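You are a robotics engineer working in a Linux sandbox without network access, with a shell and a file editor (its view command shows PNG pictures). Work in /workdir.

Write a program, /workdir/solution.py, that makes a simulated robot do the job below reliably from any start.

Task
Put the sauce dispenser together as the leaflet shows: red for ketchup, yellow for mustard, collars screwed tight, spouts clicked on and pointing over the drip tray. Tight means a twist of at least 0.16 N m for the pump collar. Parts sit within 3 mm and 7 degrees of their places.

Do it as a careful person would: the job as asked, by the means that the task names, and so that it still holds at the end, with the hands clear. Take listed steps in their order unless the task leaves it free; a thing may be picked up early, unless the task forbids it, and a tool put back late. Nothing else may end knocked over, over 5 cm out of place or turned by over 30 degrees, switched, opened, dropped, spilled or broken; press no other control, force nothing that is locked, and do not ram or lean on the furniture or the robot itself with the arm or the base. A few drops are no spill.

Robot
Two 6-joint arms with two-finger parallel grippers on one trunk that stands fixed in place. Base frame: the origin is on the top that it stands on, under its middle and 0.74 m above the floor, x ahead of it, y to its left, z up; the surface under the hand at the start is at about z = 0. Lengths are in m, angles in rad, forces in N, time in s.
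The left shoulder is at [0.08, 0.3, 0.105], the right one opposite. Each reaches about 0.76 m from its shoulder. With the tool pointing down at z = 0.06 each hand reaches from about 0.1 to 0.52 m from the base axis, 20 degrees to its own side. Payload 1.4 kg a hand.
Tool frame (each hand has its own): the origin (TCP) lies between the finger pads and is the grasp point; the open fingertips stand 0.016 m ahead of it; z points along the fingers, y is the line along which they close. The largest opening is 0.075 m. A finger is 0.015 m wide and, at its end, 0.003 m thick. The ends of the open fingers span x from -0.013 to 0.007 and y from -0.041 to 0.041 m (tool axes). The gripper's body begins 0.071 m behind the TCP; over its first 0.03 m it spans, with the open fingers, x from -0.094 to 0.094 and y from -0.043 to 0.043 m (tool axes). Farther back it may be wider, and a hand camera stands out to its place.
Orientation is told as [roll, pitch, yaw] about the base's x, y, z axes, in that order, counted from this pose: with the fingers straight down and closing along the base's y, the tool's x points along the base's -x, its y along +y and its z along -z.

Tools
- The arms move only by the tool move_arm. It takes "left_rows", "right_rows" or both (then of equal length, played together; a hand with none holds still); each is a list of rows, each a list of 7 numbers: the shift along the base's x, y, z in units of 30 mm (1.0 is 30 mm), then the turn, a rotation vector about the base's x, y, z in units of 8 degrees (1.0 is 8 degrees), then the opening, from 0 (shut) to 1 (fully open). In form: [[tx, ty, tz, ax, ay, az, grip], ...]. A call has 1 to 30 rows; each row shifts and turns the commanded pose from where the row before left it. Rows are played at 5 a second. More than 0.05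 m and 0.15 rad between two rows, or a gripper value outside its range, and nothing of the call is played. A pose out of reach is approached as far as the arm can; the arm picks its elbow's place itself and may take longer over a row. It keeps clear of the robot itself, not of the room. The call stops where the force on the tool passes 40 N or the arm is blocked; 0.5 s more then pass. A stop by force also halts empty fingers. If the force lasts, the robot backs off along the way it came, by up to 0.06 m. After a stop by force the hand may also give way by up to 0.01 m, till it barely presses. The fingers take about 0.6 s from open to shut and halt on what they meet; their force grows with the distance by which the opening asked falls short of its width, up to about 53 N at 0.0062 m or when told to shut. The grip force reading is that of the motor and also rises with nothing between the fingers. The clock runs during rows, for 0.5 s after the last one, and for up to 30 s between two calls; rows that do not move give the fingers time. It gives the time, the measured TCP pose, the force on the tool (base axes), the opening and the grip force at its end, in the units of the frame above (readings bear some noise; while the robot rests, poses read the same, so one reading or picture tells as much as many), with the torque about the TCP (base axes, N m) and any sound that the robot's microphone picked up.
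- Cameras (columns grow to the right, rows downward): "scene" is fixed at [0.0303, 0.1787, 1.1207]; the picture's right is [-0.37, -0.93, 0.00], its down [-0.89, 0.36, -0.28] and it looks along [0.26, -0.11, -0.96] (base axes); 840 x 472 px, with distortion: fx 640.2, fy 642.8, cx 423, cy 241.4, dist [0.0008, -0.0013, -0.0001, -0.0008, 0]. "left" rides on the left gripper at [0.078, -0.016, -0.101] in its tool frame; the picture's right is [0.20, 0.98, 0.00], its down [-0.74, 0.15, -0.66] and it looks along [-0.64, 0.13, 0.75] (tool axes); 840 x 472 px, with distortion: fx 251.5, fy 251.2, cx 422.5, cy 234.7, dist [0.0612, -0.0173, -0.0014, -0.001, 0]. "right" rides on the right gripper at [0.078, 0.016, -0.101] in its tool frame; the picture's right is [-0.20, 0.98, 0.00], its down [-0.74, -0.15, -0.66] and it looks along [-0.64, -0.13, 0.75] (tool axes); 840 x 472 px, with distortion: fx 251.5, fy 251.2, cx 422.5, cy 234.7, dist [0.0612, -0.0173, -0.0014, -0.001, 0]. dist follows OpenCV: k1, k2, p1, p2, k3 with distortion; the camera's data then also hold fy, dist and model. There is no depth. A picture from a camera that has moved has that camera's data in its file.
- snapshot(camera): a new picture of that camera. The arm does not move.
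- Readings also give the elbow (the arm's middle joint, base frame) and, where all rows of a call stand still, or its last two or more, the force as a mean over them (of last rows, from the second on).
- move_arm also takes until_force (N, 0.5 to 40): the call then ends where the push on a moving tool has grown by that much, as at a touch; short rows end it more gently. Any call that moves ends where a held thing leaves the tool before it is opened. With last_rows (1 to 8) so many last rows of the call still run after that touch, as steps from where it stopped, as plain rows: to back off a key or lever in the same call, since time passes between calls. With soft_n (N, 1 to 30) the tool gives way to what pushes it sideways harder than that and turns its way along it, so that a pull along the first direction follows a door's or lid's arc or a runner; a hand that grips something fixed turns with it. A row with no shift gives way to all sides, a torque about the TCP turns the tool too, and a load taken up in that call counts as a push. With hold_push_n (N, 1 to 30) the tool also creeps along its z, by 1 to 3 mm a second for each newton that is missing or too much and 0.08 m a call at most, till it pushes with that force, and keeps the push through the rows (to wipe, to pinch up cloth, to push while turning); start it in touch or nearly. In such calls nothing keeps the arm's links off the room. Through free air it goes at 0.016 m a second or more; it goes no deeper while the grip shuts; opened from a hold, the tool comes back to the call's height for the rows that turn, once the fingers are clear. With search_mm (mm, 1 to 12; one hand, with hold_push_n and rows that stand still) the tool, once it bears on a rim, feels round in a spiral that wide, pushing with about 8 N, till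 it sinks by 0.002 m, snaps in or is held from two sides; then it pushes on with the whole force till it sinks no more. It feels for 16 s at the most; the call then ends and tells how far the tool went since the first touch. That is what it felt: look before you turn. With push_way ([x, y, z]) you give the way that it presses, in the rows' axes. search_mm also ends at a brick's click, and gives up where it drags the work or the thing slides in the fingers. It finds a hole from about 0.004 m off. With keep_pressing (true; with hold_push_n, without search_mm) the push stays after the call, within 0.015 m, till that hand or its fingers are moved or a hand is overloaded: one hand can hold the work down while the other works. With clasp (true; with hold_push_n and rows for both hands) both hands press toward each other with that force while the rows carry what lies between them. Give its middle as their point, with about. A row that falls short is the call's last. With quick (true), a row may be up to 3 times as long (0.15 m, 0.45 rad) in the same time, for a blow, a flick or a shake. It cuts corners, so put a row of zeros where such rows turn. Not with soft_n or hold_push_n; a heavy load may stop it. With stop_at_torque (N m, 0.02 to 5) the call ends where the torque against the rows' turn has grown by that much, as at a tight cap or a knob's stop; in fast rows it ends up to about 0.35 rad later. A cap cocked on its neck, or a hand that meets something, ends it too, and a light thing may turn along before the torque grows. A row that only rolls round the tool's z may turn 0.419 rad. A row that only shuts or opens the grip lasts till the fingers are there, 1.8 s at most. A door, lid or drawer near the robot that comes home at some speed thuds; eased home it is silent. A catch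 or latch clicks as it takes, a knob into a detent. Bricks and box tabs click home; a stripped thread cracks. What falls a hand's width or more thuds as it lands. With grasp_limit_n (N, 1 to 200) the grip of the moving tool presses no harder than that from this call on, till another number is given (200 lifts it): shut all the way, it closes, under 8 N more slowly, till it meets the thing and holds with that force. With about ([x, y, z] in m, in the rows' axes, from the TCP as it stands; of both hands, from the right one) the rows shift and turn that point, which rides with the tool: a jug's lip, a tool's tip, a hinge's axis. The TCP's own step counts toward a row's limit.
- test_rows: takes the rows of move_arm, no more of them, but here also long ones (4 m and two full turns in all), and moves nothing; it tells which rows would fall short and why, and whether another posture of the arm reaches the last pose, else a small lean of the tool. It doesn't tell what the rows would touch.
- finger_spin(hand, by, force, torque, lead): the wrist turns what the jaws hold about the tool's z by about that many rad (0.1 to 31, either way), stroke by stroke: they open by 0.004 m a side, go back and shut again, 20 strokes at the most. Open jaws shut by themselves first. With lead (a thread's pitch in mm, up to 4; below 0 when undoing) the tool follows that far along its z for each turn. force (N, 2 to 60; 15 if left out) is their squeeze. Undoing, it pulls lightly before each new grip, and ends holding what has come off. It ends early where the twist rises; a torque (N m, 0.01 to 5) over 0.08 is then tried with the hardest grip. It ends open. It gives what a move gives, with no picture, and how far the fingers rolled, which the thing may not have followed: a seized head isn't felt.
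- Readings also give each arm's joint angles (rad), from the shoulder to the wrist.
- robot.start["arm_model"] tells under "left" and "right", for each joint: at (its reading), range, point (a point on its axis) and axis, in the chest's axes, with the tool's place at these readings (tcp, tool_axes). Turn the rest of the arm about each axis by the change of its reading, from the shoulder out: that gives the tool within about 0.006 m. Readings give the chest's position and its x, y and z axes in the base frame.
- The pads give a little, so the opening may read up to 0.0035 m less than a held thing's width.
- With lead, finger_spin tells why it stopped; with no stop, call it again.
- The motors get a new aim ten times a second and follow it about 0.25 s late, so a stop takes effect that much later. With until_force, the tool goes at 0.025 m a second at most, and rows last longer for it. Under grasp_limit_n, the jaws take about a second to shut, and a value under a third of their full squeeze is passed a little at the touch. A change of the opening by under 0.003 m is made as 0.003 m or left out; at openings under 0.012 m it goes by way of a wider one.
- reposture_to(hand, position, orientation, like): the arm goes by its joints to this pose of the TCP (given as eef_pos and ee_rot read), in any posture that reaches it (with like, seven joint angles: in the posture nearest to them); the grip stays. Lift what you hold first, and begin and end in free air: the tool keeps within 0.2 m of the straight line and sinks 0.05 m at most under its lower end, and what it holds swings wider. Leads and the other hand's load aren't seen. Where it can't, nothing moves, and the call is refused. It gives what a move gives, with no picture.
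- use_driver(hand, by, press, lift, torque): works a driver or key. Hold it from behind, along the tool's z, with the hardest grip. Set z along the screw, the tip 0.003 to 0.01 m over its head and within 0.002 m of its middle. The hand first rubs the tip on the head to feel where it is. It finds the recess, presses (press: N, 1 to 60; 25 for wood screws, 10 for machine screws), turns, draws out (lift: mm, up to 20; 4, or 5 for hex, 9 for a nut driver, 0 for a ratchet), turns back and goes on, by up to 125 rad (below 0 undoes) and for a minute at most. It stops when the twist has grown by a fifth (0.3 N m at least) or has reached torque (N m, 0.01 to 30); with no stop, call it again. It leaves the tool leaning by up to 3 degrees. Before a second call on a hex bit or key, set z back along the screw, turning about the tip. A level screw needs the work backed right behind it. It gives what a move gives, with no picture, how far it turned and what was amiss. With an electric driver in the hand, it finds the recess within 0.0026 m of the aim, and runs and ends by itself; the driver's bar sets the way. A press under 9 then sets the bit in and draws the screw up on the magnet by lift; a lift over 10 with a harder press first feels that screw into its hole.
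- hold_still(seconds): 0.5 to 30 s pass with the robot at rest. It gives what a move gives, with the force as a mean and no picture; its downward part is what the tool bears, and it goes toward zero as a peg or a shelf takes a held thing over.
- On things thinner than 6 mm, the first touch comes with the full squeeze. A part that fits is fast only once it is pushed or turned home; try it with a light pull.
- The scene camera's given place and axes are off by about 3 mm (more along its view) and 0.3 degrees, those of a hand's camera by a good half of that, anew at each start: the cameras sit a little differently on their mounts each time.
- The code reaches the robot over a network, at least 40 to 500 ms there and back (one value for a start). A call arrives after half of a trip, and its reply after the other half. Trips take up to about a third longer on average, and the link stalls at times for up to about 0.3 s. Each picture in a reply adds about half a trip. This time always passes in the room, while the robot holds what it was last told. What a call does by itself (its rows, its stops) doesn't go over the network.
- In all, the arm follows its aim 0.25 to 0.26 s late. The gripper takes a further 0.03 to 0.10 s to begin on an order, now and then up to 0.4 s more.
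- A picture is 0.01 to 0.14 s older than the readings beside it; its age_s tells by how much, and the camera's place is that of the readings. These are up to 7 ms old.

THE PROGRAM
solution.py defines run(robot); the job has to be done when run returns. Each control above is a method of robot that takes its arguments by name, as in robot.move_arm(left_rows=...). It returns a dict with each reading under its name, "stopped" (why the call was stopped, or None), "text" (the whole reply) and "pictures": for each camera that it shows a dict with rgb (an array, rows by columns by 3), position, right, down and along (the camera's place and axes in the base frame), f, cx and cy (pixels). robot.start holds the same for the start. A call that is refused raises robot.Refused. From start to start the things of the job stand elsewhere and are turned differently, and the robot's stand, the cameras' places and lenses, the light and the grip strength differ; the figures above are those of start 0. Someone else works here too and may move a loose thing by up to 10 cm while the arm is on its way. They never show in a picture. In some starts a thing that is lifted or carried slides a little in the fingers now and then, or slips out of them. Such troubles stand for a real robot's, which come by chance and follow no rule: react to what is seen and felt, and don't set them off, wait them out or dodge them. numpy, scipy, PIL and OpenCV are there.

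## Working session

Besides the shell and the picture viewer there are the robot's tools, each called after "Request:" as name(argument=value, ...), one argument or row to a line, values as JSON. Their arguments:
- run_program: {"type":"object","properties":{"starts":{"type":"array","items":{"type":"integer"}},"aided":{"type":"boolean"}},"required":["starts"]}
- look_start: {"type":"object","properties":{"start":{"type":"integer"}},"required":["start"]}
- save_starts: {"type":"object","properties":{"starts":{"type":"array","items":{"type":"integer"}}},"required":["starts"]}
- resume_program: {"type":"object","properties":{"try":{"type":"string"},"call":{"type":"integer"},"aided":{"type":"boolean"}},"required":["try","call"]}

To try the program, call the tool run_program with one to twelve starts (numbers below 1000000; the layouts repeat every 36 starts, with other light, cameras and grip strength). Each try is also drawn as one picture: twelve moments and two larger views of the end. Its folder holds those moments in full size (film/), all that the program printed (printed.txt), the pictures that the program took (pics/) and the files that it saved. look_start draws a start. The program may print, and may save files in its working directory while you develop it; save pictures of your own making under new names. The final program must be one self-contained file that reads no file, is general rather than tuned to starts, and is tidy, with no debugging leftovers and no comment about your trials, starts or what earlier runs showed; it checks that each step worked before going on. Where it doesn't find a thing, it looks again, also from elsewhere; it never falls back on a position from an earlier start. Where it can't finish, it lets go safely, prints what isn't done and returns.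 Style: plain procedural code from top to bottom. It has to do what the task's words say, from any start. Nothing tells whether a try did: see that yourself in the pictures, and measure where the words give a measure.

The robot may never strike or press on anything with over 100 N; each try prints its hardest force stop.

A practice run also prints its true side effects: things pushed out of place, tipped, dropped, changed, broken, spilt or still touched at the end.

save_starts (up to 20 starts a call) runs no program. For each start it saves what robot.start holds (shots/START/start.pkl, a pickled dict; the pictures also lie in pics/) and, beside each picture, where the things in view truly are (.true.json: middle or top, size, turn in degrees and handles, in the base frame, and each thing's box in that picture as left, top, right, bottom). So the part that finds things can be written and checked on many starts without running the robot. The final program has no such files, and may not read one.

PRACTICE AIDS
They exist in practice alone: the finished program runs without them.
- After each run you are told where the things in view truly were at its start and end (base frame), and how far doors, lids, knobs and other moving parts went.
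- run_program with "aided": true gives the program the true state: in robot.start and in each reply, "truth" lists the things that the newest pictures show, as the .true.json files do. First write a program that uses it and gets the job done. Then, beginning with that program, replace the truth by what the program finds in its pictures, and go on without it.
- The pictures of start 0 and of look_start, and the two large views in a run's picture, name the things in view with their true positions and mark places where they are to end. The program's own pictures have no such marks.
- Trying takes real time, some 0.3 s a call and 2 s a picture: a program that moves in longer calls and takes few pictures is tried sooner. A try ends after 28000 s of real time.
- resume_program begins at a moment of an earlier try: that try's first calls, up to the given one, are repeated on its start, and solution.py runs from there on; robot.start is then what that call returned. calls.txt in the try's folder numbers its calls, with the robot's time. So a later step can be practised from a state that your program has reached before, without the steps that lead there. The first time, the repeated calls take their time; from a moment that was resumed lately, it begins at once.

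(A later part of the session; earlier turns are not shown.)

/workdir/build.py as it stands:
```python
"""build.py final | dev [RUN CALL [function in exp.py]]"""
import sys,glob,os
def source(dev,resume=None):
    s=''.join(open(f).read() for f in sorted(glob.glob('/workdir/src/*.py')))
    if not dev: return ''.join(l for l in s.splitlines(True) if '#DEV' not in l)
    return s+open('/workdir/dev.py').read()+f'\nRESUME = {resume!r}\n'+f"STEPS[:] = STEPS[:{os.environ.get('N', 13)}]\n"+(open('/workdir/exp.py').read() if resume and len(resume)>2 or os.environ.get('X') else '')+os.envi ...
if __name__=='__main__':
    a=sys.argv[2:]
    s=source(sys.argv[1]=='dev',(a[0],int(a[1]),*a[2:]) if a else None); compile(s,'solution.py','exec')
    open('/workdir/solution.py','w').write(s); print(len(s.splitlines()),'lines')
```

```bash
cd /workdir && sed -n 240,660p src/j_handle.py
```

```text
    log("  lifted", round(S.opening[hand] / MM, 1), D.held, "err", terr(thing))  #DEV
    thing.in_hand = thing.in_hand @ hold @ inv(plan.put) @ plan.goal
    take_readings(S.reply)


def sink(hand, done, patience=2):
    """Lets the hand down by the shoulder alone, a little at a time. True once done(), False if it meets something."""
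    resync(hand)
    command, lever, stalls = S.q[hand] + DROOP, -jacobian(hand, np.zeros(3))[2, 1], 0
    for _ in range(14):
        if done() or stalls >= (patience if S.reply[hand + "_force"][2] > 2 else 4):
            break
        before = tool_now(hand)[2, 3]
        command[1] = S.q[hand][1] + DROOP[1] + FRICTION[1] + 0.011 + 0.008 * stalls
        moved = send(hand, [command] * 2) and before - tool_now(hand)[2, 3] > lever * (0.003 + 0.003 * stalls)
        stalls = 0 if moved else stalls + 1 if S.synced[hand] else 4
        D.sunk.append(round(float(tool_now(hand)[2, 3] / MM), 1))  #DEV
    reached = done()
    relax(hand)
    return reached


def back_off(hand):
    return glide(hand, stand_off(hand, tool_now(hand))) or glide(hand, shift(z=BACK_OFF) @ tool_now(hand))


def let_go(hand):
    thing = S.held[hand]
    opening = opening_at(hand, thing, tool_now(hand))
    set_grip(hand, opening)
    thing.state, S.held[hand] = "loose", None
    if S.opening[hand] < opening - 5 * MM:  # the fingertips are caught in a hole
        log("  caught", S.opening[hand], opening)  #DEV
        set_grip(hand, max(S.opening[hand] - 5 * MM, PARTS[thing.kind].width + 2 * MM))
        glide(hand, shift(z=15 * MM) @ tool_now(hand))
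    back_off(hand)


def set_down(hand, spot):
    thing = S.held[hand]
    go_to(hand, shift(z=LIFT) @ spot @ inv(thing.in_hand))
    if thing.kind != "ball":
        check_held(look(hand))
    over = shift(z=10 * MM) @ spot @ inv(thing.in_hand)
    glide(hand, over, 6 * MM)
    settle(hand, over, 2 * MM)
    D.sunk = []  #DEV
    sink(hand, lambda: lowest(thing) < -8 * MM)
    log("  set down", D.sunk, thing.T[:3, 3])  #DEV
    let_go(hand)
    thing.T = nudged(spot, difference(thing.T, spot) * [1, 1, 0, 0, 0, 1])


def put_aside(hand):
    """Sets what the hand holds down on the table, as it is held, to be found afresh."""
    thing = S.held[hand]
    lift_clear(hand)
    ways = [(*ways_to_hold(hand, thing, spot, LIFT, inv(thing.in_hand)[None]), spot) for spot in free_spots(thing)]
    for cost, tool, spot in sorted(ways, key=lambda way: way[0][0])[:8]:
        if np.isfinite(cost[0]) and find_path(hand, joints_for(hand, shift(z=LIFT) @ tool[0])) is not None:
            thing.in_hand = inv(tool[0]) @ spot
            break
    else:
        spot = shift(z=-lowest(thing)) @ thing.T
        need(room_around(thing, spot) > 5 * MM, f"no room to set the {thing.kind} down")
    set_down(hand, spot)
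    if thing.kind not in SHINY:
        lose(thing)


def drag(thing):
    """Presses the shut fingertips on the top of a thing that no hand can grasp, and draws it to a better place."""
    cost, hand, hold, pull = plan_drag(thing)
    need(np.isfinite(cost), f"no hand can reach the {thing.kind}")
    log("DRAG", thing.kind, hand, round(cost, 1), pull, "tilt", round(np.arccos(-hold[2, 2]) / DEG), brief(truth_of(thing)))  #DEV
    make_way(hand, top_of(thing) @ hold)
    ready_fingers(hand, 0, 12)
    go_to(hand, shift(z=LIFT) @ top_of(thing) @ hold)
    see_loose(hand, thing, 20 * MM)
    top = top_of(thing)
    settle(hand, shift(z=8 * MM) @ top @ hold, 2 * MM)
    D.sunk = []  #DEV
    need(not sink(hand, lambda: (tool_now(hand) @ inv(hold))[2, 3] < top[2, 3] - 12 * MM), f"the fingers missed the {thing.kind}")
    log("  on top", D.sunk, difference(tool_now(hand) @ inv(hold), top)[:3] / MM)  #DEV
    path = line_to(hand, shift(*pull) @ tool_now(hand), 5 * MM)
    need(path is not None, f"no hand can reach the {thing.kind}")
    send(hand, leading(hand, path) + push_command(hand, FINGERTIP, 3))
    glide(hand, shift(z=LIFT) @ tool_now(hand))
    log("  dragged", S.reply[hand + "_force"], brief(look(hand) and truth_of(thing)))  #DEV
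    thing.T = shift(*pull) @ thing.T


# ---------------------------------------------------------------- fitting a part

def seat_of(kind, place):
    return PLACES[place] @ shift(z=PARTS[kind].seat)


def over_place(place, height):
    """The pose of the part that is being fitted, with its foot at that height."""
    return S.dispenser.T @ PLACES[place] @ shift(z=height) @ S.plan.aside


def fitted(kind, place):
    return next((t for t in S.things if t.state == "fitted" and t.kind == kind and t.place == place), None)


def past_held(view):
    """The picture without the pixels at and near what its hand holds."""
    thing, mask = S.held[view.camera], view.robot.astype(np.uint8)
    for pixels in silhouettes(view, thing.kind, thing.T) if thing else []:
        paint(mask, pixels)
    return SimpleNamespace(**{**vars(view), "robot": cv2.dilate(mask, np.ones((5, 5))) > 0})


def take_bearings(hand, place, but=None):
    """Looks, and corrects the hand's believed pose by the dispenser in the picture."""
    view = look(hand)
    frame = S.dispenser.T @ PLACES[place] @ shift(z=0.1 * (place != "front"))
    undo = inv(S.slack[hand])
    add_slack(view, undo)
    marks = [S.dispenser] + [t for t in S.things if t.state == "fitted" and t.kind in ("barrel", "collar") and t is not but]
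    motion, match = refit(past_held(view), marks, frame, [4, 4, 3, 0.5, 0.5, 0.7], difference(undo @ frame, frame))
    add_slack(view, inv(motion))
    D.bear = f"bear {match:.2f} {difference(motion @ frame, frame) / [MM, MM, MM, DEG, DEG, DEG]}"  #DEV
    if match < 0.45:
        mark("nobearing", view)  #DEV
        log(D.bear)  #DEV
        S.slack[hand] = np.eye(4)
        lose(S.dispenser)
        raise Setback("the dispenser is no longer where it was")
    return view


def find_rod(view, place):
    """Measures how the plunger leans in its barrel."""
    plunger, upright = fitted("plunger", place), S.dispenser.T @ seat_of("plunger", place)
    plunger.T = upright
    fit_near(view, plunger, upright, upright, [0.6, 0.6, 0.3, 1.5, 1.5, 0.01], 0.4)
    plunger.seat = inv(S.dispenser.T) @ plunger.T
    log("  rod", (apply(plunger.T, np.array([0, 0, 0.08])) - apply(upright, np.array([0, 0, 0.08])))[:2] / MM, truth_of(plunger) and truth_of(plunger)["tilt"])  #DEV


def mouth_of(kind, place):
    """The pose in which a part just meets its place: over the barrel's bore, or over the top of the rod."""
    mouth = over_place(place, PARTS[kind].entry)
    if kind in ("collar", "spout"):
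        mouth[:2, 3] = apply(fitted("plunger", place).T, POINTS["plunger"].max(0) * [0, 0, 1])[:2]
    return mouth


def sinking_slope(hand):
    """The way that the held part's foot takes when the shoulder alone moves, for each unit of height."""
    arc = jacobian(hand, S.held[hand].in_hand[:3, 3])[:3, 1]
    return arc / arc[2]


def line_up(hand, place, goal, capture):
    """Brings the held part to a little over the goal, from where the shoulder alone will take it there."""
    thing = S.held[hand]
    tilt, spin = {"tray": (0.03, 0.06), "spout": (0.015, 0.03)}.get(thing.kind, (0.015, 0.003))
    within = np.clip(0.35 * capture, 0.45 * MM, 1 * MM)

    def state():
        slope, weights = sinking_slope(hand), np.diag([1, 1, 0.2, tilt, tilt, spin])
        weights[:2, 2] = -slope[:2]
        over = shift(*slope * 4.5 * MM) @ goal
        error = weights @ difference(over, thing.T)
        return over, weights, max(norm(error[:2]) / within, norm(error[2:]) / (0.9 * MM))

    trims = 0  #DEV
    for looks in range(8):
        view = take_bearings(hand, place)
        if thing.kind not in SHINY:
            check_held(view)
        if state()[2] < 1 + 0.1 * looks:
            break
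        S.synced[hand] &= looks % 3 != 2
        for _ in range(4):
            over, weights, miss = state()
            if miss < 0.9:
                break
            trims += 1  #DEV
            if norm(over[:3, 3] - thing.T[:3, 3]) > 8 * MM:
                glide(hand, over @ inv(thing.in_hand))
            else:
                trim(hand, over @ inv(thing.in_hand), thing.in_hand[:3, 3], weights)
    mark("hover", view)  #DEV
    log("  lined", looks, trims, round(state()[2], 1), D.bear, D.held, "rel", rel_err(thing))  #DEV
    need(holding(hand), f"the {thing.kind} slipped out of the fingers")
    need(state()[2] < 3, f"the {thing.kind} can't be lined up")


def search(hand, width):
    """Feels round in a spiral till the held part sinks into its hole."""
    take_readings(S.robot.move_arm(**{hand + "_rows": [[0.0] * 6 + [S.grip[hand]]] * 5}, hold_push_n=5, search_mm=width, push_way=[0, 0, -1]))
    S.command, S.synced = dict(S.q), dict.fromkeys(SIDE, False)


def come_down(hand, place, goal, capture):
    """Takes the held part straight over the goal and lines it up there."""
    thing = S.held[hand]
    if thing.kind == "collar":
        settle(hand, shift(z=thing.T[2, 3] - goal[2, 3]) @ goal @ inv(thing.in_hand), 3 * MM)
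    glide(hand, shift(z=9 * MM) @ goal @ inv(thing.in_hand))
    line_up(hand, place, goal, capture)


def enter(hand, place, view, mouth, depth, capture):
    """Feels the held part into the mouth. Each miss narrows down how wrong the pictures are, and so the next aim."""
    thing = S.held[hand]
    random, spring = np.random.default_rng(len(S.failed)), thing.kind == "spring"
    ray = (mouth[:3, 3] - view.T[:3, 3]) / norm(mouth[:3, 3] - view.T[:3, 3])
    across, along = 0.7 + 0.3 * len(S.failed), 2.5 if spring else 1.3
    errors = (across * random.standard_t(4, (6000, 3)) + along * random.standard_t(4, (6000, 1)) * ray) * MM
    odds, aim = np.ones(len(errors)), np.zeros(3)

    def inside():
        return thing.T[2, 3] < mouth[2, 3] + aim[2] - depth

    for misses in range(7 if spring else 9):
        log("  high", D.bear, D.held, "rel", rel_err(thing), "aim", aim / MM)  #DEV
        come_down(hand, place, shift(*aim) @ mouth, capture)
        D.sunk = []  #DEV
        above, slope = thing.T[:3, 3] - mouth[:3, 3], sinking_slope(hand)
        entered = sink(hand, inside)
        met = above + slope * (thing.T[2, 3] - mouth[2, 3] - above[2])
        log("  sunk", entered, D.sunk, (thing.T[:3, 3] - mouth[:3, 3]) / MM, met / MM)  #DEV
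        if not entered and capture < 1.2 * MM and (misses == 6 or not spring):  # a search may twist a spring in the fingers
            search(hand, 4)
            entered = inside() and norm(thing.T[:2, 3] - mouth[:2, 3]) < 9 * MM
            log("  searched", entered, (thing.T[:3, 3] - mouth[:3, 3]) / MM, rel_err(thing))  #DEV
        if entered:
            return aim * [1, 1, 0]
        true = met + errors
        odds *= 0.1 + ramp(norm(true[:, :2], axis=1) / capture, 0.6, 1.2)
        weights = odds / (1 + (true[:, 2] / (0.9 * MM)) ** 2) ** 3
        likely = random.choice(errors, 400, p=weights / weights.sum())
        chances = (norm(likely[:, None, :2] - likely[:, :2], axis=2) < capture).sum(1)
        aim = -np.r_[likely[chances.argmax(), :2], likely[:, 2].mean()].clip(-6 * MM, 6 * MM)
        glide(hand, shift(z=16 * MM) @ tool_now(hand))
        check_held(take_bearings(hand, place))
    raise Setback(f"the {thing.kind} won't go into its place")


def lower(hand, goal):
    """Lowers the held part to the goal in short steps. Gives how far above it the part is stopped."""
    thing = S.held[hand]
    for _ in range(12):
        height = thing.T[2, 3] - goal[2, 3]
        step = min(height, 12 * MM)
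        if height < 1.5 * MM:
            break
        glide(hand, shift(z=height - step) @ goal @ inv(thing.in_hand), 5 * MM)
        if thing.T[2, 3] - goal[2, 3] > height - 0.3 * step:
            break
    log("  lowered", (thing.T[:3, 3] - goal[:3, 3]) / MM, S.reply[hand + "_force"])  #DEV
    return thing.T[2, 3] - goal[2, 3]


def push_command(hand, point, force):
    """The change of the joint commands that makes a point of the tool push down with the force."""
    return -force * jacobian(hand, point)[2] / STIFFNESS


def lay_in(hand, place):
    """Dips the tray's corner by the fingers into the recess, and lays the tray down from there, feeling for the walls.

    It is in once walls stop it at both ends and at the front.
    """
    tray = S.held[hand]
    side = np.sign(inv(tray.in_hand)[0, 3])

    def spot_now():
        corner = tray_corner(side)
        return (inv(dipped(side, [0, 0, 0], 0, 0) @ corner) @ tray.T @ corner)[:3, 3] * [side, -1, 1] / MM

    def move(spot, *slant):
        moved = glide(hand, dipped(side, spot, *slant) @ inv(tray.in_hand), 3 * MM)
        log("  slid", moved, np.round(spot, 1), slant, spot_now().round(1), (difference(inv(S.dispenser.T) @ tray.T, np.eye(4))[3:] / DEG).round(1), S.reply[hand + "_force"])  #DEV
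        return moved

    def slide(spot, axis, wall, *slant):
        """Slides the corner along an axis toward the wall expected there. Gives where it is stopped, if it is."""
        nonlocal floor
        way = np.sign(wall - spot[axis])
        for spot[axis] in np.arange(spot[axis], wall + 20 * way, 5 * way):
            before, moved = spot_now(), move([*spot, floor], *slant)
            now, pressing = spot_now(), S.reply[hand + "_force"][2] > 4.5
            if pressing:  # friction would pass for a wall
                floor = max(floor, min(floor + 3, now[2] - 2.5))
            lag, early, gain = way * (np.array([spot[axis], wall - 4 * way, before[axis]]) - now[axis])
            if lag > 9 + 0.7 * np.clip(early, 0, 10) + 4 * pressing + 2 * (not moved) and gain > -2:
                return now[axis]
            if not moved:
                break
        return None

    rolls = np.array([12, 9, 6])
    roll = max(rolls[np.isfinite(strain(hand, dipped(side, [0, 3, 5], 5, rolls) @ inv(tray.in_hand), 0, tray))], default=3)
    for x, y in ([-9, -4], [-16, -7], [-16, -1]):
        come_down(hand, place, shift(*sinking_slope(hand) * 4 * MM) @ dipped(side, [x, y, 9], 5, roll), PARTS["tray"].capture)
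        D.sunk = []  #DEV
        sink(hand, lambda: spot_now()[2] < -4)
        if spot_now()[:2].max() > 0 and move([x, y, spot_now()[2]], 5, roll):  # the corner may have come down on the ledge
            sink(hand, lambda: spot_now()[2] < -2)
        mark("slid", look(hand)), log("  touch", D.sunk, spot_now().round(1), rel_err(tray), brief(truth_of(tray)))  #DEV
        floor = min(spot_now()[2] - 1.5, 5)
        near = slide([x, y], 0, 3, 5, roll)
        floor = min(floor, max(spot_now()[2], 0))
        front = near and slide([near - 3.5, y], 1, 2.5, -2, roll)
        far = front and slide([near - 3.5, front], 0, near - 6, -2.5, 0)
        middle = far and 1.5 < near - far < 12 and (near + far) / 2 + 1.5
        D.front = front  #DEV
        front = middle and slide([middle, front], 1, max(front + 1, 4), -2, 0)
        log("  walls", near, D.front, far), log("  again", front)  #DEV
        if front:
            move([middle, front - 5.7, floor - 1], -2, 0)  # off the wall, with both ends kept down
            return
        glide(hand, shift(z=25 * MM) @ tool_now(hand))
        check_held(take_bearings(hand, place))
    raise Setback("the tray won't go into its recess")


def lean_back(hand, seat, in_hand):
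    """Leans a fitted spout back before it is let go: its weight rights the rod from there, but not from a lean to the front."""
    for _ in range(2):
        glide(hand, seat @ shift(y=3 * MM) @ turn("x", -3 * DEG) @ inv(in_hand), 4 * MM)
    log("  leant", difference(tool_now(hand) @ in_hand, seat) / [MM, MM, MM, DEG, DEG, DEG], S.reply[hand + "_force"])  #DEV


def click_on(hand, place):
    """Presses the spout straight down, harder and harder, till it clicks."""
    spout, snaps = S.held[hand], S.snaps
    for force in (3, 6, 9, 12, 15, 18, 21, 25, 29):
        resync(hand)
        goal = joints_for(hand, over_place(place, spout.T[2, 3] - 3 * MM) @ inv(spout.in_hand))
        send(hand, leading(hand, [goal]) + push_command(hand, spout.in_hand[:3, 3], force))
        log("  press", force, S.reply[hand + "_force"], round(spout.T[2, 3] / MM, 1), (difference(spout.T, over_place(place, 0))[[0, 1, 3, 4]] / [MM, MM, DEG, DEG]).round(1))  #DEV
        if S.snaps > snaps:
            break
    relax(hand)
    need(S.snaps > snaps, "the spout doesn't click on")
    lean_back(hand, over_place(place, PARTS["spout"].seat), spout.in_hand)


def check_dropped(hand, thing, place):
    """Looks, if need be from elsewhere, whether the barrel stands with a free mouth after a part was dropped into it."""
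    barrel = fitted("barrel", place)
    for view in islice(chain([take_bearings(hand, place)], views_onto(barrel)), 5):
        match = refine(view, [barrel], barrel.T, [0.5] * 6, reaches=(2, 2))[1]
        log("  mouth", round(match, 2), D.bear)  #DEV
        mark("seated", view)  #DEV
        if match > 0.4:
            return
    lose(thing)
    raise Setback(f"the {thing.kind} didn't drop into the barrel")


def check_seated(hand, thing, place):
    """Looks whether the part that was let go is in its place."""
    view = take_bearings(hand, place)
    thing.T = over_place(place, PARTS[thing.kind].seat + 9 * MM * (thing.kind == "collar"))
    find_nozzle(view, thing)
    start, (tilt, most) = thing.T, {"collar": (5, 6), "tray": (1.5, 9)}.get(thing.kind, (2, 4))
    match = fit_near(view, thing, start, start, [1.5, 1.5, 3, tilt, tilt, 2 if thing.kind in HEADINGS else 0.01])
    off = difference(thing.T, start)
    log("  seated", round(match, 2), off / [MM, MM, MM, DEG, DEG, DEG], D.bear, brief(truth_of(thing)))  #DEV
    mark("seated", view)  #DEV
    rise = (apply(thing.T, POINTS[thing.kind]) - apply(start, POINTS[thing.kind]))[:, 2].max()
    sunk = off[2] < -4 * MM and thing.kind != "tray"
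    need(match > 0.5 and norm(off[:2]) < 4 * MM and rise < most * MM and not sunk, f"the {thing.kind} isn't in its place")


def fit(hand, place):
    thing = S.held[hand]
    how = PARTS[thing.kind]
    go_to(hand, over_place(place, approach_height(thing.kind)) @ inv(thing.in_hand))
    view = take_bearings(hand, place)
    if thing.kind != "ball":
        check_held(view)
    if thing.kind == "collar":
        find_rod(view, place)
    mark("high", view)  #DEV
    if thing.kind == "tray":
        lay_in(hand, place)
    elif thing.kind == "ball":
        come_down(hand, place, over_place(place, how.entry), how.capture)
    else:
        aim = enter(hand, place, view, mouth_of(thing.kind, place), 6.5 * MM, how.capture)
        if thing.kind == "collar":
            aim = enter(hand, place, view, over_place(place, BARREL_MOUTH), 5 * MM, 0.8 * MM)
        need(lower(hand, shift(*aim) @ over_place(place, how.release)) < 8 * MM, f"the {thing.kind} jams")
    if thing.kind == "spout":
        click_on(hand, place)
    thuds = S.thuds
    let_go(hand)
    if thing.kind == "spring" and S.thuds > thuds:  # its short drop into the barrel is silent
        lose(thing)
        raise Setback("the spring fell beside the barrel")
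    if thing.kind in SHINY:
        thing.T = over_place(place, how.seat)
        check_dropped(hand, thing, place)
    else:
        check_seated(hand, thing, place)
    if thing.kind != "collar":
        thing.T = over_place(place, how.seat)
    thing.state, thing.place, thing.seat = "fitted", place, inv(S.dispenser.T) @ thing.T


# ---------------------------------------------------------------- screwing a collar down

SCREW_OPENING, PITCH = 68 * MM, 3 * MM


def plan_strokes(collar, place):
    """The hand, the hold and the angles about the neck that give a long stroke."""
    angles, best = np.arange(-360, 360, 5) * DEG, None
    low, high = (S.dispenser.T @ seat_of("collar", place) @ shift(z=z) @ turn("z", angles[:72]) for z in (0, 11 * MM))
    for hand in SIDE:
        for hold in PARTS["collar"].holds[::2]:
```

```bash
cd /workdir && cat src/a_head.py src/d_motion.py; cat src/k_job.py
```

```text
"""Assembles the sauce dispenser in the leaflet's order.

Poses are 4x4 matrices in a frame whose z = 0 is the table top. The scene camera maps
the table, the hand cameras calibrate the arms on that map, and every part is then
picked, lined up over its place by sight, fitted and checked.
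"""
from itertools import chain, combinations, islice, product
from types import SimpleNamespace

import cv2
import numpy as np
from scipy import ndimage
from scipy.linalg import block_diag
from scipy.spatial.transform import Rotation

MM, DEG = 0.001, np.pi / 180
SIDE, OTHER = {"left": 1.0, "right": -1.0}, {"left": "right", "right": "left"}
S = SimpleNamespace()  # all that the program knows about the robot and the table


# ---------------------------------------------------------------- geometry

def shift(x=0.0, y=0.0, z=0.0):
    T = np.tile(np.eye(4), np.broadcast(x, y, z).shape + (1, 1))
    T[..., 0, 3], T[..., 1, 3], T[..., 2, 3] = x, y, z
    return T


def turn(axis, angle):
    i, j = {"x": (1, 2), "y": (2, 0), "z": (0, 1)}[axis]
    T = np.tile(np.eye(4), np.shape(angle) + (1, 1))
    T[..., i, i] = T[..., j, j] = np.cos(angle)
    T[..., j, i], T[..., i, j] = np.sin(angle), -np.sin(angle)
    return T


def pose(place, axes):
    T = shift(*place)
    T[:3, :3] = axes
    return T


def apply(T, points):
    return points @ np.swapaxes(T[..., :3, :3], -1, -2) + (T[..., None, :3, 3] if T.ndim > 2 else T[:3, 3])


def nudged(T, step):
    """T shifted by step[:3] and turned about its own origin by step[3:], in the outer axes."""
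    return pose(T[:3, 3] + step[:3], cv2.Rodrigues(np.array(step[3:], float))[0] @ T[:3, :3])


def difference(T, origin):
    """The step that nudges origin to T."""
    return np.r_[T[:3, 3] - origin[:3, 3], Rotation.from_matrix(T[:3, :3] @ origin[:3, :3].T).as_rotvec()]


def axes_along(direction):
    z = direction / norm(direction)
    x = np.cross([0, 1, 0] if abs(z[1]) < 0.9 else [1, 0, 0], z)
    x /= norm(x)
    return np.array([x, np.cross(z, x), z]).T


def heading(T):
    return np.arctan2(T[1, 0], T[0, 0])


def leaning(T):
    return np.arccos(np.clip(T[2, 2], -1, 1))


inv, norm = np.linalg.inv, np.linalg.norm
DOWN = turn("y", np.pi)


# ---------------------------------------------------------------- moving

def read_pose(reply, hand):
    axes = Rotation.from_euler("xyz", reply[hand + "_ee_rot"]).as_matrix()
    return pose(reply[hand + "_eef_pos"], axes) @ DOWN


def take_readings(reply):
    S.reply = reply
    S.snaps += "snap" in reply["text"] or "click" in reply["text"]
    S.thuds += "thud" in reply["text"]
    for hand in SIDE:
        S.q[hand] = solve_joints(hand, read_pose(reply, hand))
        S.opening[hand] = reply[hand + "_opening"]
        if S.held[hand]:
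            S.held[hand].T = tool_now(hand) @ S.held[hand].in_hand


def begin(robot):
    S.robot, S.snaps, S.thuds, S.scene_error, S.room = robot, 0, 0, np.zeros(6), np.ones(MAP_SIZE)
    S.things, S.missing = [], [new_thing(*wanted) for wanted in WANTED]
    S.ghosts, S.barred, S.failed = [], [], []
    S.dispenser = S.missing[0]
    S.q, S.opening, S.held, S.synced = {}, {}, dict.fromkeys(SIDE), dict.fromkeys(SIDE, False)
    S.grip = dict.fromkeys(SIDE, 1.0)
    S.kick = {hand: np.array([KICK, KICK]) for hand in SIDE}
    S.calibration = {hand: np.zeros(15) for hand in SIDE}
    S.slack = {hand: np.eye(4) for hand in SIDE}  # what the last picture showed of an arm's remaining error
    take_readings(robot.start)
    S.home, S.command = dict(S.q), dict(S.q)
    S.mount = {hand: inv(read_pose(robot.start, hand)) @ camera_pose(robot.start["pictures"][hand]) for hand in SIDE}


def tool_now(hand):
    return tool_at(hand, S.q[hand])


def rows_through(hand, commands):
    """Rows of move_arm that take the commanded joint angles through the given ones."""
    rows, before = [], S.command[hand]
    for q in np.clip(commands, JOINT_LOW + 0.004, JOINT_HIGH - 0.004):
        for count in range(1, 200):
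            poses = links(hand, np.linspace(before, q, count + 1))[-1]
            shifts = np.diff(poses[:, :3, 3], axis=0)
            turns = Rotation.from_matrix(poses[1:, :3, :3] @ np.swapaxes(poses[:-1, :3, :3], 1, 2)).as_rotvec()
            if norm(shifts, axis=1).max() < 0.048 and norm(turns, axis=1).max() < 0.145:
                break
        rows += np.c_[shifts / 0.03, turns / (8 * DEG), [S.grip[hand]] * count].tolist()
        before = q
    S.command[hand] = before
    return rows


def send(hand, commands, **options):
    """Plays joint commands. False if the call was cut short; the command is then no longer known."""
    rows = rows_through(hand, commands)
    for k in range(0, len(rows), 30):
        take_readings(S.robot.move_arm(**{hand + "_rows": rows[k:k + 30]}, **options))
        astray = k + 30 >= len(rows) and abs(S.q[hand] - S.command[hand]).max() > 0.35
        if S.reply["stopped"] or "would meet" in S.reply["text"] or astray:
            S.command, S.synced = dict(S.q), dict.fromkeys(SIDE, False)
            return False
    return True


def resync(hand):
    """Where the command isn't known: commands the pose that the hand has."""
    if S.synced[hand]:
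        return
    q = np.clip(S.q[hand], JOINT_LOW + 0.05, JOINT_HIGH - 0.05)
    T = links(hand, q)[-1]
    angles = Rotation.from_matrix((T @ inv(DOWN))[:3, :3]).as_euler("xyz")
    try:
        take_readings(S.robot.reposture_to(hand=hand, position=T[:3, 3].tolist(), orientation=angles.tolist(),
                                           like=S.reply[hand + "_joint angles"]))
    except S.robot.Refused:
        return
    S.command[hand], S.synced[hand] = q, True


def leading(hand, path):
    """Commands for a path of joint readings, each leading its joint by the friction."""
    before, lead, commands = S.q[hand], np.zeros(6), []
    for q in path:
        moving = abs(q - before) > 2.5e-3
        lead = np.where(moving, np.sign(q - before) * FRICTION, lead)
        before = np.where(moving, q, before)
        commands.append(q + lead)
    return np.array(commands + commands[-1:]) + DROOP


def follow(hand, path):
    """Moves along a path of joint readings. The last command lies where friction holds the joints best."""
    resync(hand)
    return send(hand, [*leading(hand, path), path[-1] + DROOP])


def relax(hand):
    resync(hand)
    send(hand, [S.q[hand] + DROOP])


def line_to(hand, goal, step=12 * MM):
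    """Joint readings along the straight line to the goal, or None if it leaves the arm's reach."""
    start = tool_now(hand)
    whole = difference(goal, start)
    count = int(max(norm(whole[:3]) / step, norm(whole[3:]) / (6 * step))) + 1
    path = joints_for(hand, np.array([nudged(start, whole * min(k / (count - 0.6), 1)) for k in range(1, count + 1)]))
    return path if joint_room(path).min() > -0.03 else None


def glide(hand, goal, step=12 * MM):
    path = line_to(hand, goal, step)
    return path is not None and follow(hand, path)


def pulse(hand, steps):
    """Jogs joints by small steps: a short command past their stiction, then back to rest."""
    resync(hand)
    start, way = S.q[hand], np.sign(steps)
    which = (way > 0).astype(int), np.arange(6)
    rest = start + DROOP + steps
    send(hand, [rest + way * S.kick[hand][which], rest])
    short = (start + steps - S.q[hand]) * way
    S.kick[hand][which] = np.clip(S.kick[hand][which] + np.clip(0.8 * short, -4e-3, 4e-3), 0.6 * KICK, 1.6 * KICK)


JOINT_SETS = [list(joints) for n in (1, 2, 3, 4) for joints in combinations(range(6), n)]


def trim(hand, goal, point, weights):
    """Brings a point of the tool nearer to where the goal pose has it, by the joints that do so most surely.

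    weights (6x6) says how much each part of the error matters.
    """
    J = weights @ jacobian(hand, point)
    wanted = weights @ difference(goal @ shift(*point), tool_now(hand) @ shift(*point))
    options = []
    for joints in JOINT_SETS:
        steps = np.zeros(6)
        steps[joints] = np.linalg.lstsq(J[:, joints], wanted, rcond=None)[0]
        scatter = norm(J, axis=0) * (steps != 0) * (JUMP + 0.2 * abs(steps))
        options.append((norm(J @ steps - wanted) ** 2 + 0.5 * scatter @ scatter, steps))
    steps = min(options, key=lambda option: option[0])[1]
    pulse(hand, steps * min(1, 0.03 / abs(steps).max()))


def settle(hand, goal, within=1.5 * MM, tries=6):
    """Brings the tool to the goal by its readings. Gives by how much it misses it."""
    weights = np.diag([1, 1, 1, 0.03, 0.03, 0.03])
    for attempt in range(tries + 1):
        miss = norm(weights @ difference(goal, tool_now(hand)))
        if miss < within * (1 + 0.15 * attempt) or attempt == tries:
            return miss
        S.synced[hand] &= attempt != 3
        if miss > 9 * MM:
            glide(hand, goal)
        else:
            trim(hand, goal, np.zeros(3), weights)


def set_grip(hand, opening, force=200):
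    S.grip[hand] = float(np.clip(opening / FULL_OPENING, 0, 1))
    take_readings(S.robot.move_arm(**{hand + "_rows": [[0.0] * 6 + [S.grip[hand]]] * 2}, grasp_limit_n=force))



# ---------------------------------------------------------------- the job

STEPS = [("tray", "front")] + [(kind, place) for kind in ("barrel", "ball", "spring", "plunger", "collar", "spout")
                               for place in ("red", "yellow")]


def still_missing():
    return [thing for thing in S.missing if thing.kind != "rest"]


def scene_views():
    """Pictures of the scene camera with the arms parked in two ways, so that they hide nothing in both."""
    views = []
    for swing in (-0.15, 1.0):
        for hand in SIDE:
            park(hand, (swing, swing + 0.3, swing - 0.3))
        views.append(look("scene"))
        mark("scene", views[-1])  #DEV
    return views


def look_around(views):
    """Takes pictures with the hand cameras, a few at a time, till all that is missing shows clearly."""
    stations = telling_lookouts(views)
    for _ in range(5):
        if not still_missing():
            return
        for hand, q in islice(stations, 3):
            if park(OTHER[hand]):
                views += pictures_from(hand, [q], 1)
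                mark("around", views[-1])  #DEV
        update_map(views, 1.0)
    update_map(views)


def map_afresh(views, things):
    """Looks again for the given things, now that the cameras' places are better known, and for all that is missing."""
    for thing in largest_first(things):
        lose(thing, may_lie=False)
        look_for(views, thing)
    update_map(views)
    map_room(views)
    log("MAP", [(t.kind, terr(t)) for t in S.things if terr(t) is None or norm(terr(t)[:2]) > 7], "missing", [t.kind for t in S.missing])  #DEV


def survey():
    """Maps the table and calibrates the arms: roughly from afar, then well from near the dispenser."""
    views = [view_of("scene", S.robot.start["pictures"]["scene"])]
    for hand in SIDE:
        travel(hand, np.r_[S.q[hand][0], TUCKED[1:]])
    views += scene_views()
    map_afresh(views, [])
    calibrate(views, panorama)
    map_afresh(views, loose())
    if not loose("dispenser"):
        look_around(views)
    need(loose("dispenser"), "the dispenser is nowhere to be seen")
    calibrate(views, lambda hand: lookouts(hand, middle_of(S.dispenser)))
    map_afresh(views, loose("ball") + loose("spring"))
    look_around(views)
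    map_room(views)
    for view in views:  #DEV
        mark("survey", view)  #DEV


def find_again():
    """Looks for what has gone missing, from above and from close by."""
    views = scene_views()
    look_around(views)
    for thing in S.missing:
        thing.sought = True
    return views


def parts_for(kind, place):
    return [thing for thing in loose(kind) if thing.colour in (None, place)]


def look_harder(views, kind, place):
    """Seeks a part in each picture by itself, as pictures that disagree blur a small thing; at last also where it was ruled out."""
    for ghosts in (S.ghosts, []):
        S.ghosts = ghosts
        for some in (views, views[:2], *([view] for view in views)):
            for thing in [thing for thing in S.missing if thing.kind == kind and thing.colour in (None, place)][:1]:
                look_for(some, thing)
            if parts_for(kind, place):
                return


def bring(kind, place):
    """Picks up a part for the place, by way of a spot on the table if need be. Gives the hand that has it."""
    for _ in range(4):
        views = [look("scene")]
        forget_moved(views)
        if any(thing.kind in (kind, "dispenser") or not thing.sought for thing in still_missing()):
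            views = find_again()
        if not parts_for(kind, place):
            look_harder(views, kind, place)
        need(parts_for(kind, place), f"the {kind} is nowhere to be seen")
        need(loose("dispenser"), "the dispenser is nowhere to be seen")
        S.slack = {hand: np.eye(4) for hand in SIDE}
        plan = plan_move(parts_for(kind, place), place)
        if not np.isfinite(plan.cost):
            dragged = attempt(drag, plan.thing)
            if not dragged:
                bar(None, plan.thing)
            lose(plan.thing)
            need(dragged, f"no hand can grasp the {kind}")
            continue
        pick(plan)
        if plan.direct:
            return plan.hand
        set_down(plan.hand, plan.goal)
    raise Setback(f"no hand can bring the {kind} to its place")


def recover():
    """Leaves both hands empty and clear of things."""
    for hand in SIDE:
        thing = S.held[hand]
        if thing and holding(hand):
            attempt(put_aside, hand)
        if S.held[hand]:
            let_go(hand)
            over_its_place = S.plan and S.plan.direct and norm((thing.T - S.plan.goal)[:2, 3]) < 12 * MM
            if over_its_place and thing.kind not in ("tray", *SHINY):  # it has most likely fallen in
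                thing.T = S.plan.goal
            else:
                lose(thing)
        elif clearance(hand, S.q[hand][None], S.opening[hand])[0] < 15 * MM:
            set_grip(hand, S.opening[hand] + 15 * MM * (S.grip[hand] == 0))
            back_off(hand)


def do_step(kind, place):
    if not fitted(kind, place):
        fit(bring(kind, place), place)
    if kind == "collar":
        screw_down(place)
    if kind == "spout":
        aim_spouts()


def carry_out(kind, place):
    """Does one step. After a setback it is tried again, by preference with another hold."""
    S.failed = []
    for _ in range(8):
        S.plan = None
        if attempt(do_step, kind, place):
            log("DONE", kind, place)  #DEV
            return True
        S.failed += [S.plan] if S.plan else []
        attempt(recover)
    return False


def run(robot):
    begin(robot)
    steps = list(STEPS)
    if attempt(survey):
        checkpoint(steps)  #DEV
        while steps and carry_out(*steps[0]):
            steps.pop(0)
            if not steps and not fitted(*STEPS[0]):
                steps.append(STEPS[0])
            checkpoint(steps)  #DEV
    for hand in SIDE:
        park(hand)
    print("Not done: " + ", ".join(f"{kind} ({place})" for kind, place in steps) if steps else "The dispenser is put together.")
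```

```bash
cd /workdir && python3 build.py final && wc -l solution.py && grep -n "DEV\|log(\|mark(\|truth\|D\.\|open(\|terr(" solution.py | head; awk 'length>140' solution.py | wc -l; python3 -m pyflakes solution.py 2>&1 | head; python3 - <<'E'
import ast,re
src=open('solution.py').read()
t=ast.parse(src)
names=[n.name for n in t.body if isinstance(n,ast.FunctionDef)]
for n in t.body:
    if isinstance(n,ast.Assign):
        for x in ast.walk(n):
            if isinstance(x,ast.Name) and isinstance(x.ctx,ast.Store): names.append(x.id)
for n in names:
    if len(re.findall(r'\b'+n+r'\b',src))<2: print('unused',n)
E
```

```text
2623 lines
2623 solution.py
953:        red, green, blue = np.moveaxis(np.log(view.image + 6), -1, 0)
985:    top, brightness = (top > 0) & ~view.robot, np.log(view.image.mean(2) + 6)
1126:    for T in TOPPLED.get(thing.kind, []) + PROPPED.get(thing.kind, []) if thing.may_lie else []:
1229:    return sorted(things, key=lambda thing: WANTED.index((thing.kind, thing.colour)))
1601:            poses = shift(*place) @ np.concatenate([poses] + [spins(60) @ T for T in TOPPLED.get(thing.kind, []) if lying(thing.T)])
1
python3.13: No module named pyflakes
unused run
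```

Request:
run_program(
  starts=[301,302,303,304,305,306,307,308,309],
)

```text
start 301: the program ran to its end; ended at 1387 s after 861 calls; force stops 0; side effects: none; picture: runs/058_start301/film.png
truly, at the start (base frame, m): sauce dispenser middle [0.368, 0.162, 0.052], turned 102.0 degrees; drip tray middle [0.562, 0.437, 0.011], turned -156.0 degrees; pump barrel middle [0.545, 0.025, 0.049], turned -135.0 degrees; valve ball middle [0.367, -0.109, 0.01], turned 134.0 degrees; pump spring middle [0.548, 0.324, 0.02], turned 75.0 degrees; pump plunger middle [0.525, -0.063, 0.04], turned -55.0 degrees; pump barrel middle [0.249, -0.248, 0.049], turned -73.0 degrees; valve ball middle [0.524, -0.235, 0.01], turned 123.0 degrees; pump spring middle [0.421, -0.003, 0.02], turned 25.0 degrees; pump plunger middle [0.388, 0.346, 0.04], turned 179.0 degrees; pump collar middle [0.325, 0.482, 0.02], turned -41.0 degrees; pump spout middle [0.243, 0.375, 0.015], turned 55.0 degrees; pump collar middle [0.403, -0.253, 0.02], turned -118.0 degrees; pump spout middle [0.277, -0.052, 0.015], turned -114.0 degrees; ball rest middle [0.48, -0.16, 0.007], turned -90.0 degrees; leaflet middle [0.698, 0.142, 0.133], turned -90.0 degrees
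truly, at the end (base frame, m): sauce dispenser middle [0.368, 0.162, 0.052], turned 102.0 degrees; drip tray middle [0.42, 0.172, 0.015], turned 102.0 degrees; pump plunger middle [0.349, 0.097, 0.135], turned -24.0 degrees; pump plunger middle [0.325, 0.214, 0.135], turned 155.0 degrees; pump collar middle [0.35, 0.097, 0.112], turned -113.0 degrees; pump spout middle [0.384, 0.103, 0.178], turned 101.0 degrees; pump collar middle [0.325, 0.214, 0.112], turned -63.0 degrees; pump spout middle [0.359, 0.222, 0.178], turned 102.0 degrees
The dispenser is put together.

start 302: the program ran to its end; ended at 1469 s after 910 calls; force stops 0; side effects: none; picture: runs/058_start302/film.png
truly, at the start (base frame, m): sauce dispenser middle [0.359, 0.03, 0.052], turned -90.0 degrees; drip tray middle [0.54, 0.182, 0.011], turned -84.0 degrees; pump barrel middle [0.489, 0.003, 0.049], turned 81.0 degrees; valve ball middle [0.571, -0.119, 0.01], turned 106.0 degrees; pump spring middle [0.47, 0.196, 0.02], turned -125.0 degrees; pump plunger middle [0.233, -0.052, 0.04], turned -12.0 degrees; pump barrel middle [0.333, -0.186, 0.049], turned -49.0 degrees; valve ball middle [0.367, -0.121, 0.01], turned -34.0 degrees; pump spring middle [0.635, -0.26, 0.02], turned -66.0 degrees; pump plunger middle [0.408, 0.351, 0.04], turned -32.0 degrees; pump collar middle [0.35, 0.252, 0.02], turned 117.0 degrees; pump spout middle [0.597, 0.473, 0.015], turned 124.0 degrees; pump collar middle [0.399, -0.304, 0.02], turned -170.0 degrees; pump spout middle [0.195, 0.052, 0.015], turned 158.0 degrees; ball rest middle [0.48, -0.26, 0.007], turned -90.0 degrees; leaflet middle [0.714, 0.054, 0.133], turned -91.0 degrees
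truly, at the end (base frame, m): sauce dispenser middle [0.359, 0.03, 0.052], turned -90.0 degrees; drip tray middle [0.306, 0.029, 0.015], turned -89.0 degrees; pump plunger middle [0.39, 0.09, 0.135], turned 17.0 degrees; pump plunger middle [0.39, -0.03, 0.135], turned -90.0 degrees; pump collar middle [0.39, 0.09, 0.112], turned 85.0 degrees; pump spout middle [0.355, 0.09, 0.178], turned -89.0 degrees; pump collar middle [0.39, -0.03, 0.112], turned -127.0 degrees; pump spout middle [0.354, -0.03, 0.178], turned -91.0 degrees
The dispenser is put together.

start 303: the program ran to its end; ended at 1339 s after 802 calls; force stops 0; side effects: none; picture: runs/058_start303/film.png
truly, at the start (base frame, m): sauce dispenser middle [0.299, -0.12, 0.052], turned 84.0 degrees; drip tray middle [0.521, 0.118, 0.011], turned -88.0 degrees; pump barrel middle [0.461, -0.159, 0.049], turned -178.0 degrees; valve ball middle [0.404, -0.492, 0.01], turned 168.0 degrees; pump spring middle [0.163, -0.085, 0.02], turned -27.0 degrees; pump barrel middle [0.509, -0.295, 0.049], turned 75.0 degrees; valve ball middle [0.304, -0.31, 0.01], turned 109.0 degrees; pump spring middle [0.544, -0.173, 0.02], turned -124.0 degrees; pump plunger middle [0.475, -0.055, 0.04], turned 39.0 degrees; pump collar middle [0.361, 0.16, 0.02], turned -154.0 degrees; pump spout middle [0.112, 0.125, 0.015], turned -121.0 degrees; pump collar middle [0.394, -0.318, 0.02], turned -142.0 degrees; pump spout middle [0.579, -0.459, 0.015], turned 64.0 degrees; ball rest middle [0.48, -0.46, 0.007], turned -90.0 degrees; leaflet middle [0.715, -0.133, 0.133], turned -94.0 degrees; utensil crock middle [0.74, 0.43, 0.085], turned -94.0 degrees
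truly, at the end (base frame, m): sauce dispenser middle [0.299, -0.121, 0.052], turned 83.0 degrees; drip tray middle [0.351, -0.127, 0.015], turned -97.0 degrees; pump plunger middle [0.261, -0.176, 0.135], turned -179.0 degrees; pump plunger middle [0.275, -0.057, 0.135], turned 54.0 degrees; pump collar middle [0.275, -0.057, 0.112], turned 171.0 degrees; pump spout middle [0.296, -0.18, 0.178], turned 84.0 degrees; pump collar middle [0.261, -0.177, 0.112], turned -119.0 degrees; pump spout middle [0.31, -0.061, 0.178], turned 84.0 degrees; ball rest middle [0.48, -0.46, 0.007], turned -90.0 degrees
The dispenser is put together.

start 304: the program ran to its end; ended at 1449 s after 860 calls; force stops 0; side effects: none; picture: runs/058_start304/film.png
truly, at the start (base frame, m): sauce dispenser middle [0.376, 0.042, 0.052], turned -89.0 degrees; drip tray middle [0.645, 0.323, 0.011], turned -165.0 degrees; pump barrel middle [0.177, 0.091, 0.049], turned -10.0 degrees; valve ball middle [0.534, 0.08, 0.01], turned -78.0 degrees; pump spring middle [0.428, -0.152, 0.02], turned -8.0 degrees; pump plunger middle [0.475, -0.357, 0.04], turned 74.0 degrees; pump barrel middle [0.408, -0.244, 0.049], turned 0.0 degrees; valve ball middle [0.564, -0.208, 0.01], turned -180.0 degrees; pump spring middle [0.505, -0.001, 0.02], turned -80.0 degrees; pump plunger middle [0.35, 0.249, 0.04], turned -152.0 degrees; pump collar middle [0.401, 0.382, 0.02], turned -167.0 degrees; pump spout middle [0.271, 0.281, 0.015], turned 23.0 degrees; pump collar middle [0.191, -0.029, 0.02], turned -10.0 degrees; pump spout middle [0.269, -0.246, 0.015], turned 4.0 degrees; ball rest middle [0.48, -0.26, 0.007], turned -90.0 degrees; leaflet middle [0.707, -0.02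, 0.133], turned -95.0 degrees
truly, at the end (base frame, m): sauce dispenser middle [0.376, 0.042, 0.052], turned -89.0 degrees; drip tray middle [0.323, 0.039, 0.015], turned 91.0 degrees; pump plunger middle [0.406, 0.102, 0.135], turned 122.0 degrees; pump plunger middle [0.409, -0.018, 0.135], turned -179.0 degrees; pump collar middle [0.408, -0.018, 0.112], turned 152.0 degrees; pump spout middle [0.371, 0.101, 0.178], turned -89.0 degrees; pump collar middle [0.407, 0.102, 0.112], turned 29.0 degrees; pump spout middle [0.374, -0.018, 0.178], turned -90.0 degrees
Setback: the spring has been moved
The dispenser is put together.

start 305: the program ran to its end; ended at 1465 s after 908 calls; force stops 0; side effects: none; picture: runs/058_start305/film.png
truly, at the start (base frame, m): sauce dispenser middle [0.359, 0.03, 0.052], turned -90.0 degrees; drip tray middle [0.541, 0.234, 0.011], turned -76.0 degrees; valve ball middle [0.353, -0.146, 0.01], turned 11.0 degrees; pump spring middle [0.196, 0.329, 0.02], turned 39.0 degrees; pump plunger middle [0.553, -0.039, 0.04], turned 7.0 degrees; pump barrel middle [0.212, -0.075, 0.049], turned -37.0 degrees; valve ball middle [0.559, 0.049, 0.01], turned 53.0 degrees; pump spring middle [0.481, 0.028, 0.02], turned 9.0 degrees; pump plunger middle [0.402, 0.36, 0.04], turned -97.0 degrees; pump collar middle [0.323, 0.321, 0.02], turned -65.0 degrees; pump spout middle [0.233, 0.203, 0.015], turned -100.0 degrees; pump collar middle [0.179, -0.167, 0.02], turned 4.0 degrees; pump spout middle [0.538, -0.128, 0.015], turned 37.0 degrees; ball rest middle [0.48, -0.26, 0.007], turned -90.0 degrees; leaflet middle [0.709, 0.084, 0.133], turned -92.0 degrees
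truly, at the end (base frame, m): sauce dispenser middle [0.358, 0.03, 0.052], turned -90.0 degrees; drip tray middle [0.306, 0.029, 0.015], turned -90.0 degrees; pump plunger middle [0.389, 0.09, 0.135], turned 3.0 degrees; pump plunger middle [0.39, -0.03, 0.135], turned -152.0 degrees; pump collar middle [0.39, 0.09, 0.112], turned -120.0 degrees; pump spout middle [0.354, 0.09, 0.178], turned -91.0 degrees; pump collar middle [0.39, -0.03, 0.112], turned 37.0 degrees; pump spout middle [0.354, -0.03, 0.178], turned -90.0 degrees
The dispenser is put together.

start 306: the program ran to its end; ended at 1359 s after 866 calls; force stops 0; side effects: none; picture: runs/058_start306/film.png
truly, at the start (base frame, m): sauce dispenser middle [0.369, 0.126, 0.052], turned -89.0 degrees; drip tray middle [0.497, 0.544, 0.011], turned 98.0 degrees; pump barrel middle [0.571, 0.216, 0.049], turned -44.0 degrees; valve ball middle [0.387, -0.06, 0.01], turned -150.0 degrees; pump spring middle [0.328, -0.037, 0.02], turned -28.0 degrees; pump plunger middle [0.388, -0.222, 0.04], turned 161.0 degrees; pump barrel middle [0.531, 0.063, 0.049], turned 60.0 degrees; valve ball middle [0.567, -0.139, 0.01], turned -17.0 degrees; pump spring middle [0.232, 0.106, 0.02], turned -91.0 degrees; pump plunger middle [0.393, 0.355, 0.04], turned -130.0 degrees; pump collar middle [0.281, 0.568, 0.02], turned 51.0 degrees; pump spout middle [0.242, 0.314, 0.015], turned 132.0 degrees; pump collar middle [0.484, -0.313, 0.02], turned -109.0 degrees; pump spout middle [0.274, -0.094, 0.015], turned -1.0 degrees; ball rest middle [0.48, -0.16, 0.007], turned -90.0 degrees; yellow mustard refill middle [0.73, -0.5, 0.13], turned -85.0 degrees
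truly, at the end (base frame, m): sauce dispenser middle [0.369, 0.126, 0.052], turned -89.0 degrees; drip tray middle [0.318, 0.125, 0.015], turned 92.0 degrees; pump plunger middle [0.399, 0.187, 0.135], turned -160.0 degrees; pump plunger middle [0.401, 0.066, 0.135], turned -174.0 degrees; pump collar middle [0.399, 0.186, 0.112], turned -13.0 degrees; pump spout middle [0.364, 0.186, 0.178], turned -89.0 degrees; pump collar middle [0.402, 0.066, 0.112], turned -54.0 degrees; pump spout middle [0.366, 0.064, 0.178], turned -87.0 degrees
The dispenser is put together.

start 307: the program ran to its end; ended at 1482 s after 837 calls; force stops 0; side effects: none; picture: runs/058_start307/film.png
truly, at the start (base frame, m): sauce dispenser middle [0.355, 0.102, 0.052], turned -92.0 degrees; drip tray middle [0.481, 0.336, 0.011], turned 107.0 degrees; pump barrel middle [0.527, 0.074, 0.049], turned 79.0 degrees; valve ball middle [0.247, -0.056, 0.01], turned 123.0 degrees; pump spring middle [0.331, 0.574, 0.02], turned -19.0 degrees; pump plunger middle [0.193, 0.112, 0.04], turned 77.0 degrees; pump barrel middle [0.402, -0.099, 0.049], turned 31.0 degrees; valve ball middle [0.486, -0.286, 0.01], turned -150.0 degrees; pump spring middle [0.227, 0.189, 0.02], turned -178.0 degrees; pump plunger middle [0.23, 0.254, 0.04], turned 92.0 degrees; pump collar middle [0.371, 0.311, 0.02], turned 64.0 degrees; pump spout middle [0.182, 0.397, 0.015], turned -25.0 degrees; pump collar middle [0.348, -0.214, 0.02], turned 136.0 degrees; pump spout middle [0.608, -0.187, 0.015], turned 55.0 degrees; ball rest middle [0.48, -0.16, 0.007], turned -90.0 degrees; leaflet middle [0.702, 0.122, 0.133], turned -84.0 degrees
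truly, at the end (base frame, m): sauce dispenser middle [0.355, 0.102, 0.052], turned -92.0 degrees; drip tray middle [0.302, 0.104, 0.015], turned 88.0 degrees; pump plunger middle [0.389, 0.16, 0.135], turned 84.0 degrees; pump plunger middle [0.384, 0.04, 0.135], turned 29.0 degrees; pump collar middle [0.389, 0.161, 0.112], turned 54.0 degrees; pump spout middle [0.354, 0.162, 0.178], turned -93.0 degrees; pump collar middle [0.384, 0.041, 0.112], turned 165.0 degrees; pump spout middle [0.349, 0.041, 0.178], turned -92.0 degrees
The dispenser is put together.

start 308: the program ran to its end; ended at 1292 s after 869 calls; force stops 0; side effects: none; picture: runs/058_start308/film.png
truly, at the start (base frame, m): sauce dispenser middle [0.375, 0.164, 0.052], turned -89.0 degrees; drip tray middle [0.206, 0.326, 0.011], turned -63.0 degrees; pump barrel middle [0.277, 0.545, 0.049], turned -167.0 degrees; valve ball middle [0.486, -0.112, 0.024], turned 86.0 degrees; pump spring middle [0.303, 0.349, 0.02], turned -92.0 degrees; pump plunger middle [0.552, -0.067, 0.04], turned 111.0 degrees; pump barrel middle [0.47, -0.244, 0.049], turned -100.0 degrees; valve ball middle [0.543, -0.257, 0.01], turned 0.0 degrees; pump spring middle [0.577, 0.104, 0.02], turned 88.0 degrees; pump plunger middle [0.506, 0.255, 0.04], turned 19.0 degrees; pump collar middle [0.53, 0.176, 0.02], turned -54.0 degrees; pump spout middle [0.206, 0.136, 0.015], turned -63.0 degrees; pump collar middle [0.284, -0.176, 0.02], turned 177.0 degrees; pump spout middle [0.217, -0.032, 0.015], turned -4.0 degrees; ball rest middle [0.453, -0.081, 0.007], turned -69.0 degrees; leaflet middle [0.721, 0.143, 0.133], turned -89.0 degrees
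truly, at the end (base frame, m): sauce dispenser middle [0.375, 0.164, 0.052], turned -90.0 degrees; drip tray middle [0.323, 0.163, 0.015], turned 91.0 degrees; pump plunger middle [0.406, 0.224, 0.135], turned 133.0 degrees; pump plunger middle [0.408, 0.105, 0.135], turned 14.0 degrees; pump collar middle [0.407, 0.104, 0.112], turned -144.0 degrees; pump spout middle [0.371, 0.223, 0.178], turned -89.0 degrees; pump collar middle [0.406, 0.224, 0.112], turned -127.0 degrees; pump spout middle [0.373, 0.105, 0.178], turned -90.0 degrees
The dispenser is put together.

start 309: the program ran to its end; ended at 1424 s after 983 calls; force stops 0; side effects: none; picture: runs/058_start309/film.png
truly, at the start (base frame, m): sauce dispenser middle [0.317, 0.068, 0.052], turned -91.0 degrees; drip tray middle [0.469, 0.403, 0.011], turned 102.0 degrees; pump barrel middle [0.15, 0.023, 0.049], turned -12.0 degrees; valve ball middle [0.448, -0.044, 0.01], turned 118.0 degrees; pump spring middle [0.192, 0.181, 0.02], turned 172.0 degrees; pump plunger middle [0.323, -0.182, 0.04], turned -66.0 degrees; pump barrel middle [0.408, -0.111, 0.049], turned -60.0 degrees; valve ball middle [0.515, -0.234, 0.01], turned -29.0 degrees; pump spring middle [0.439, 0.239, 0.02], turned 16.0 degrees; pump plunger middle [0.444, 0.13, 0.04], turned -131.0 degrees; pump collar middle [0.138, 0.42, 0.02], turned -161.0 degrees; pump spout middle [0.25, 0.293, 0.015], turned 177.0 degrees; pump collar middle [0.217, -0.119, 0.02], turned 94.0 degrees; pump spout middle [0.462, -0.323, 0.015], turned 95.0 degrees; ball rest middle [0.43, -0.21, 0.007], turned -90.0 degrees; leaflet middle [0.658, 0.093, 0.133], turned -92.0 degrees
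truly, at the end (base frame, m): sauce dispenser middle [0.317, 0.068, 0.052], turned -91.0 degrees; drip tray middle [0.265, 0.068, 0.015], turned 90.0 degrees; pump plunger middle [0.35, 0.128, 0.135], turned -38.0 degrees; pump plunger middle [0.348, 0.008, 0.135], turned -140.0 degrees; pump collar middle [0.348, 0.008, 0.112], turned -90.0 degrees; pump spout middle [0.315, 0.128, 0.178], turned -90.0 degrees; pump collar middle [0.35, 0.128, 0.112], turned 123.0 degrees; pump spout middle [0.313, 0.007, 0.178], turned -89.0 degrees; ball rest middle [0.43, -0.21, 0.007], turned -90.0 degrees
The dispenser is put together.
```

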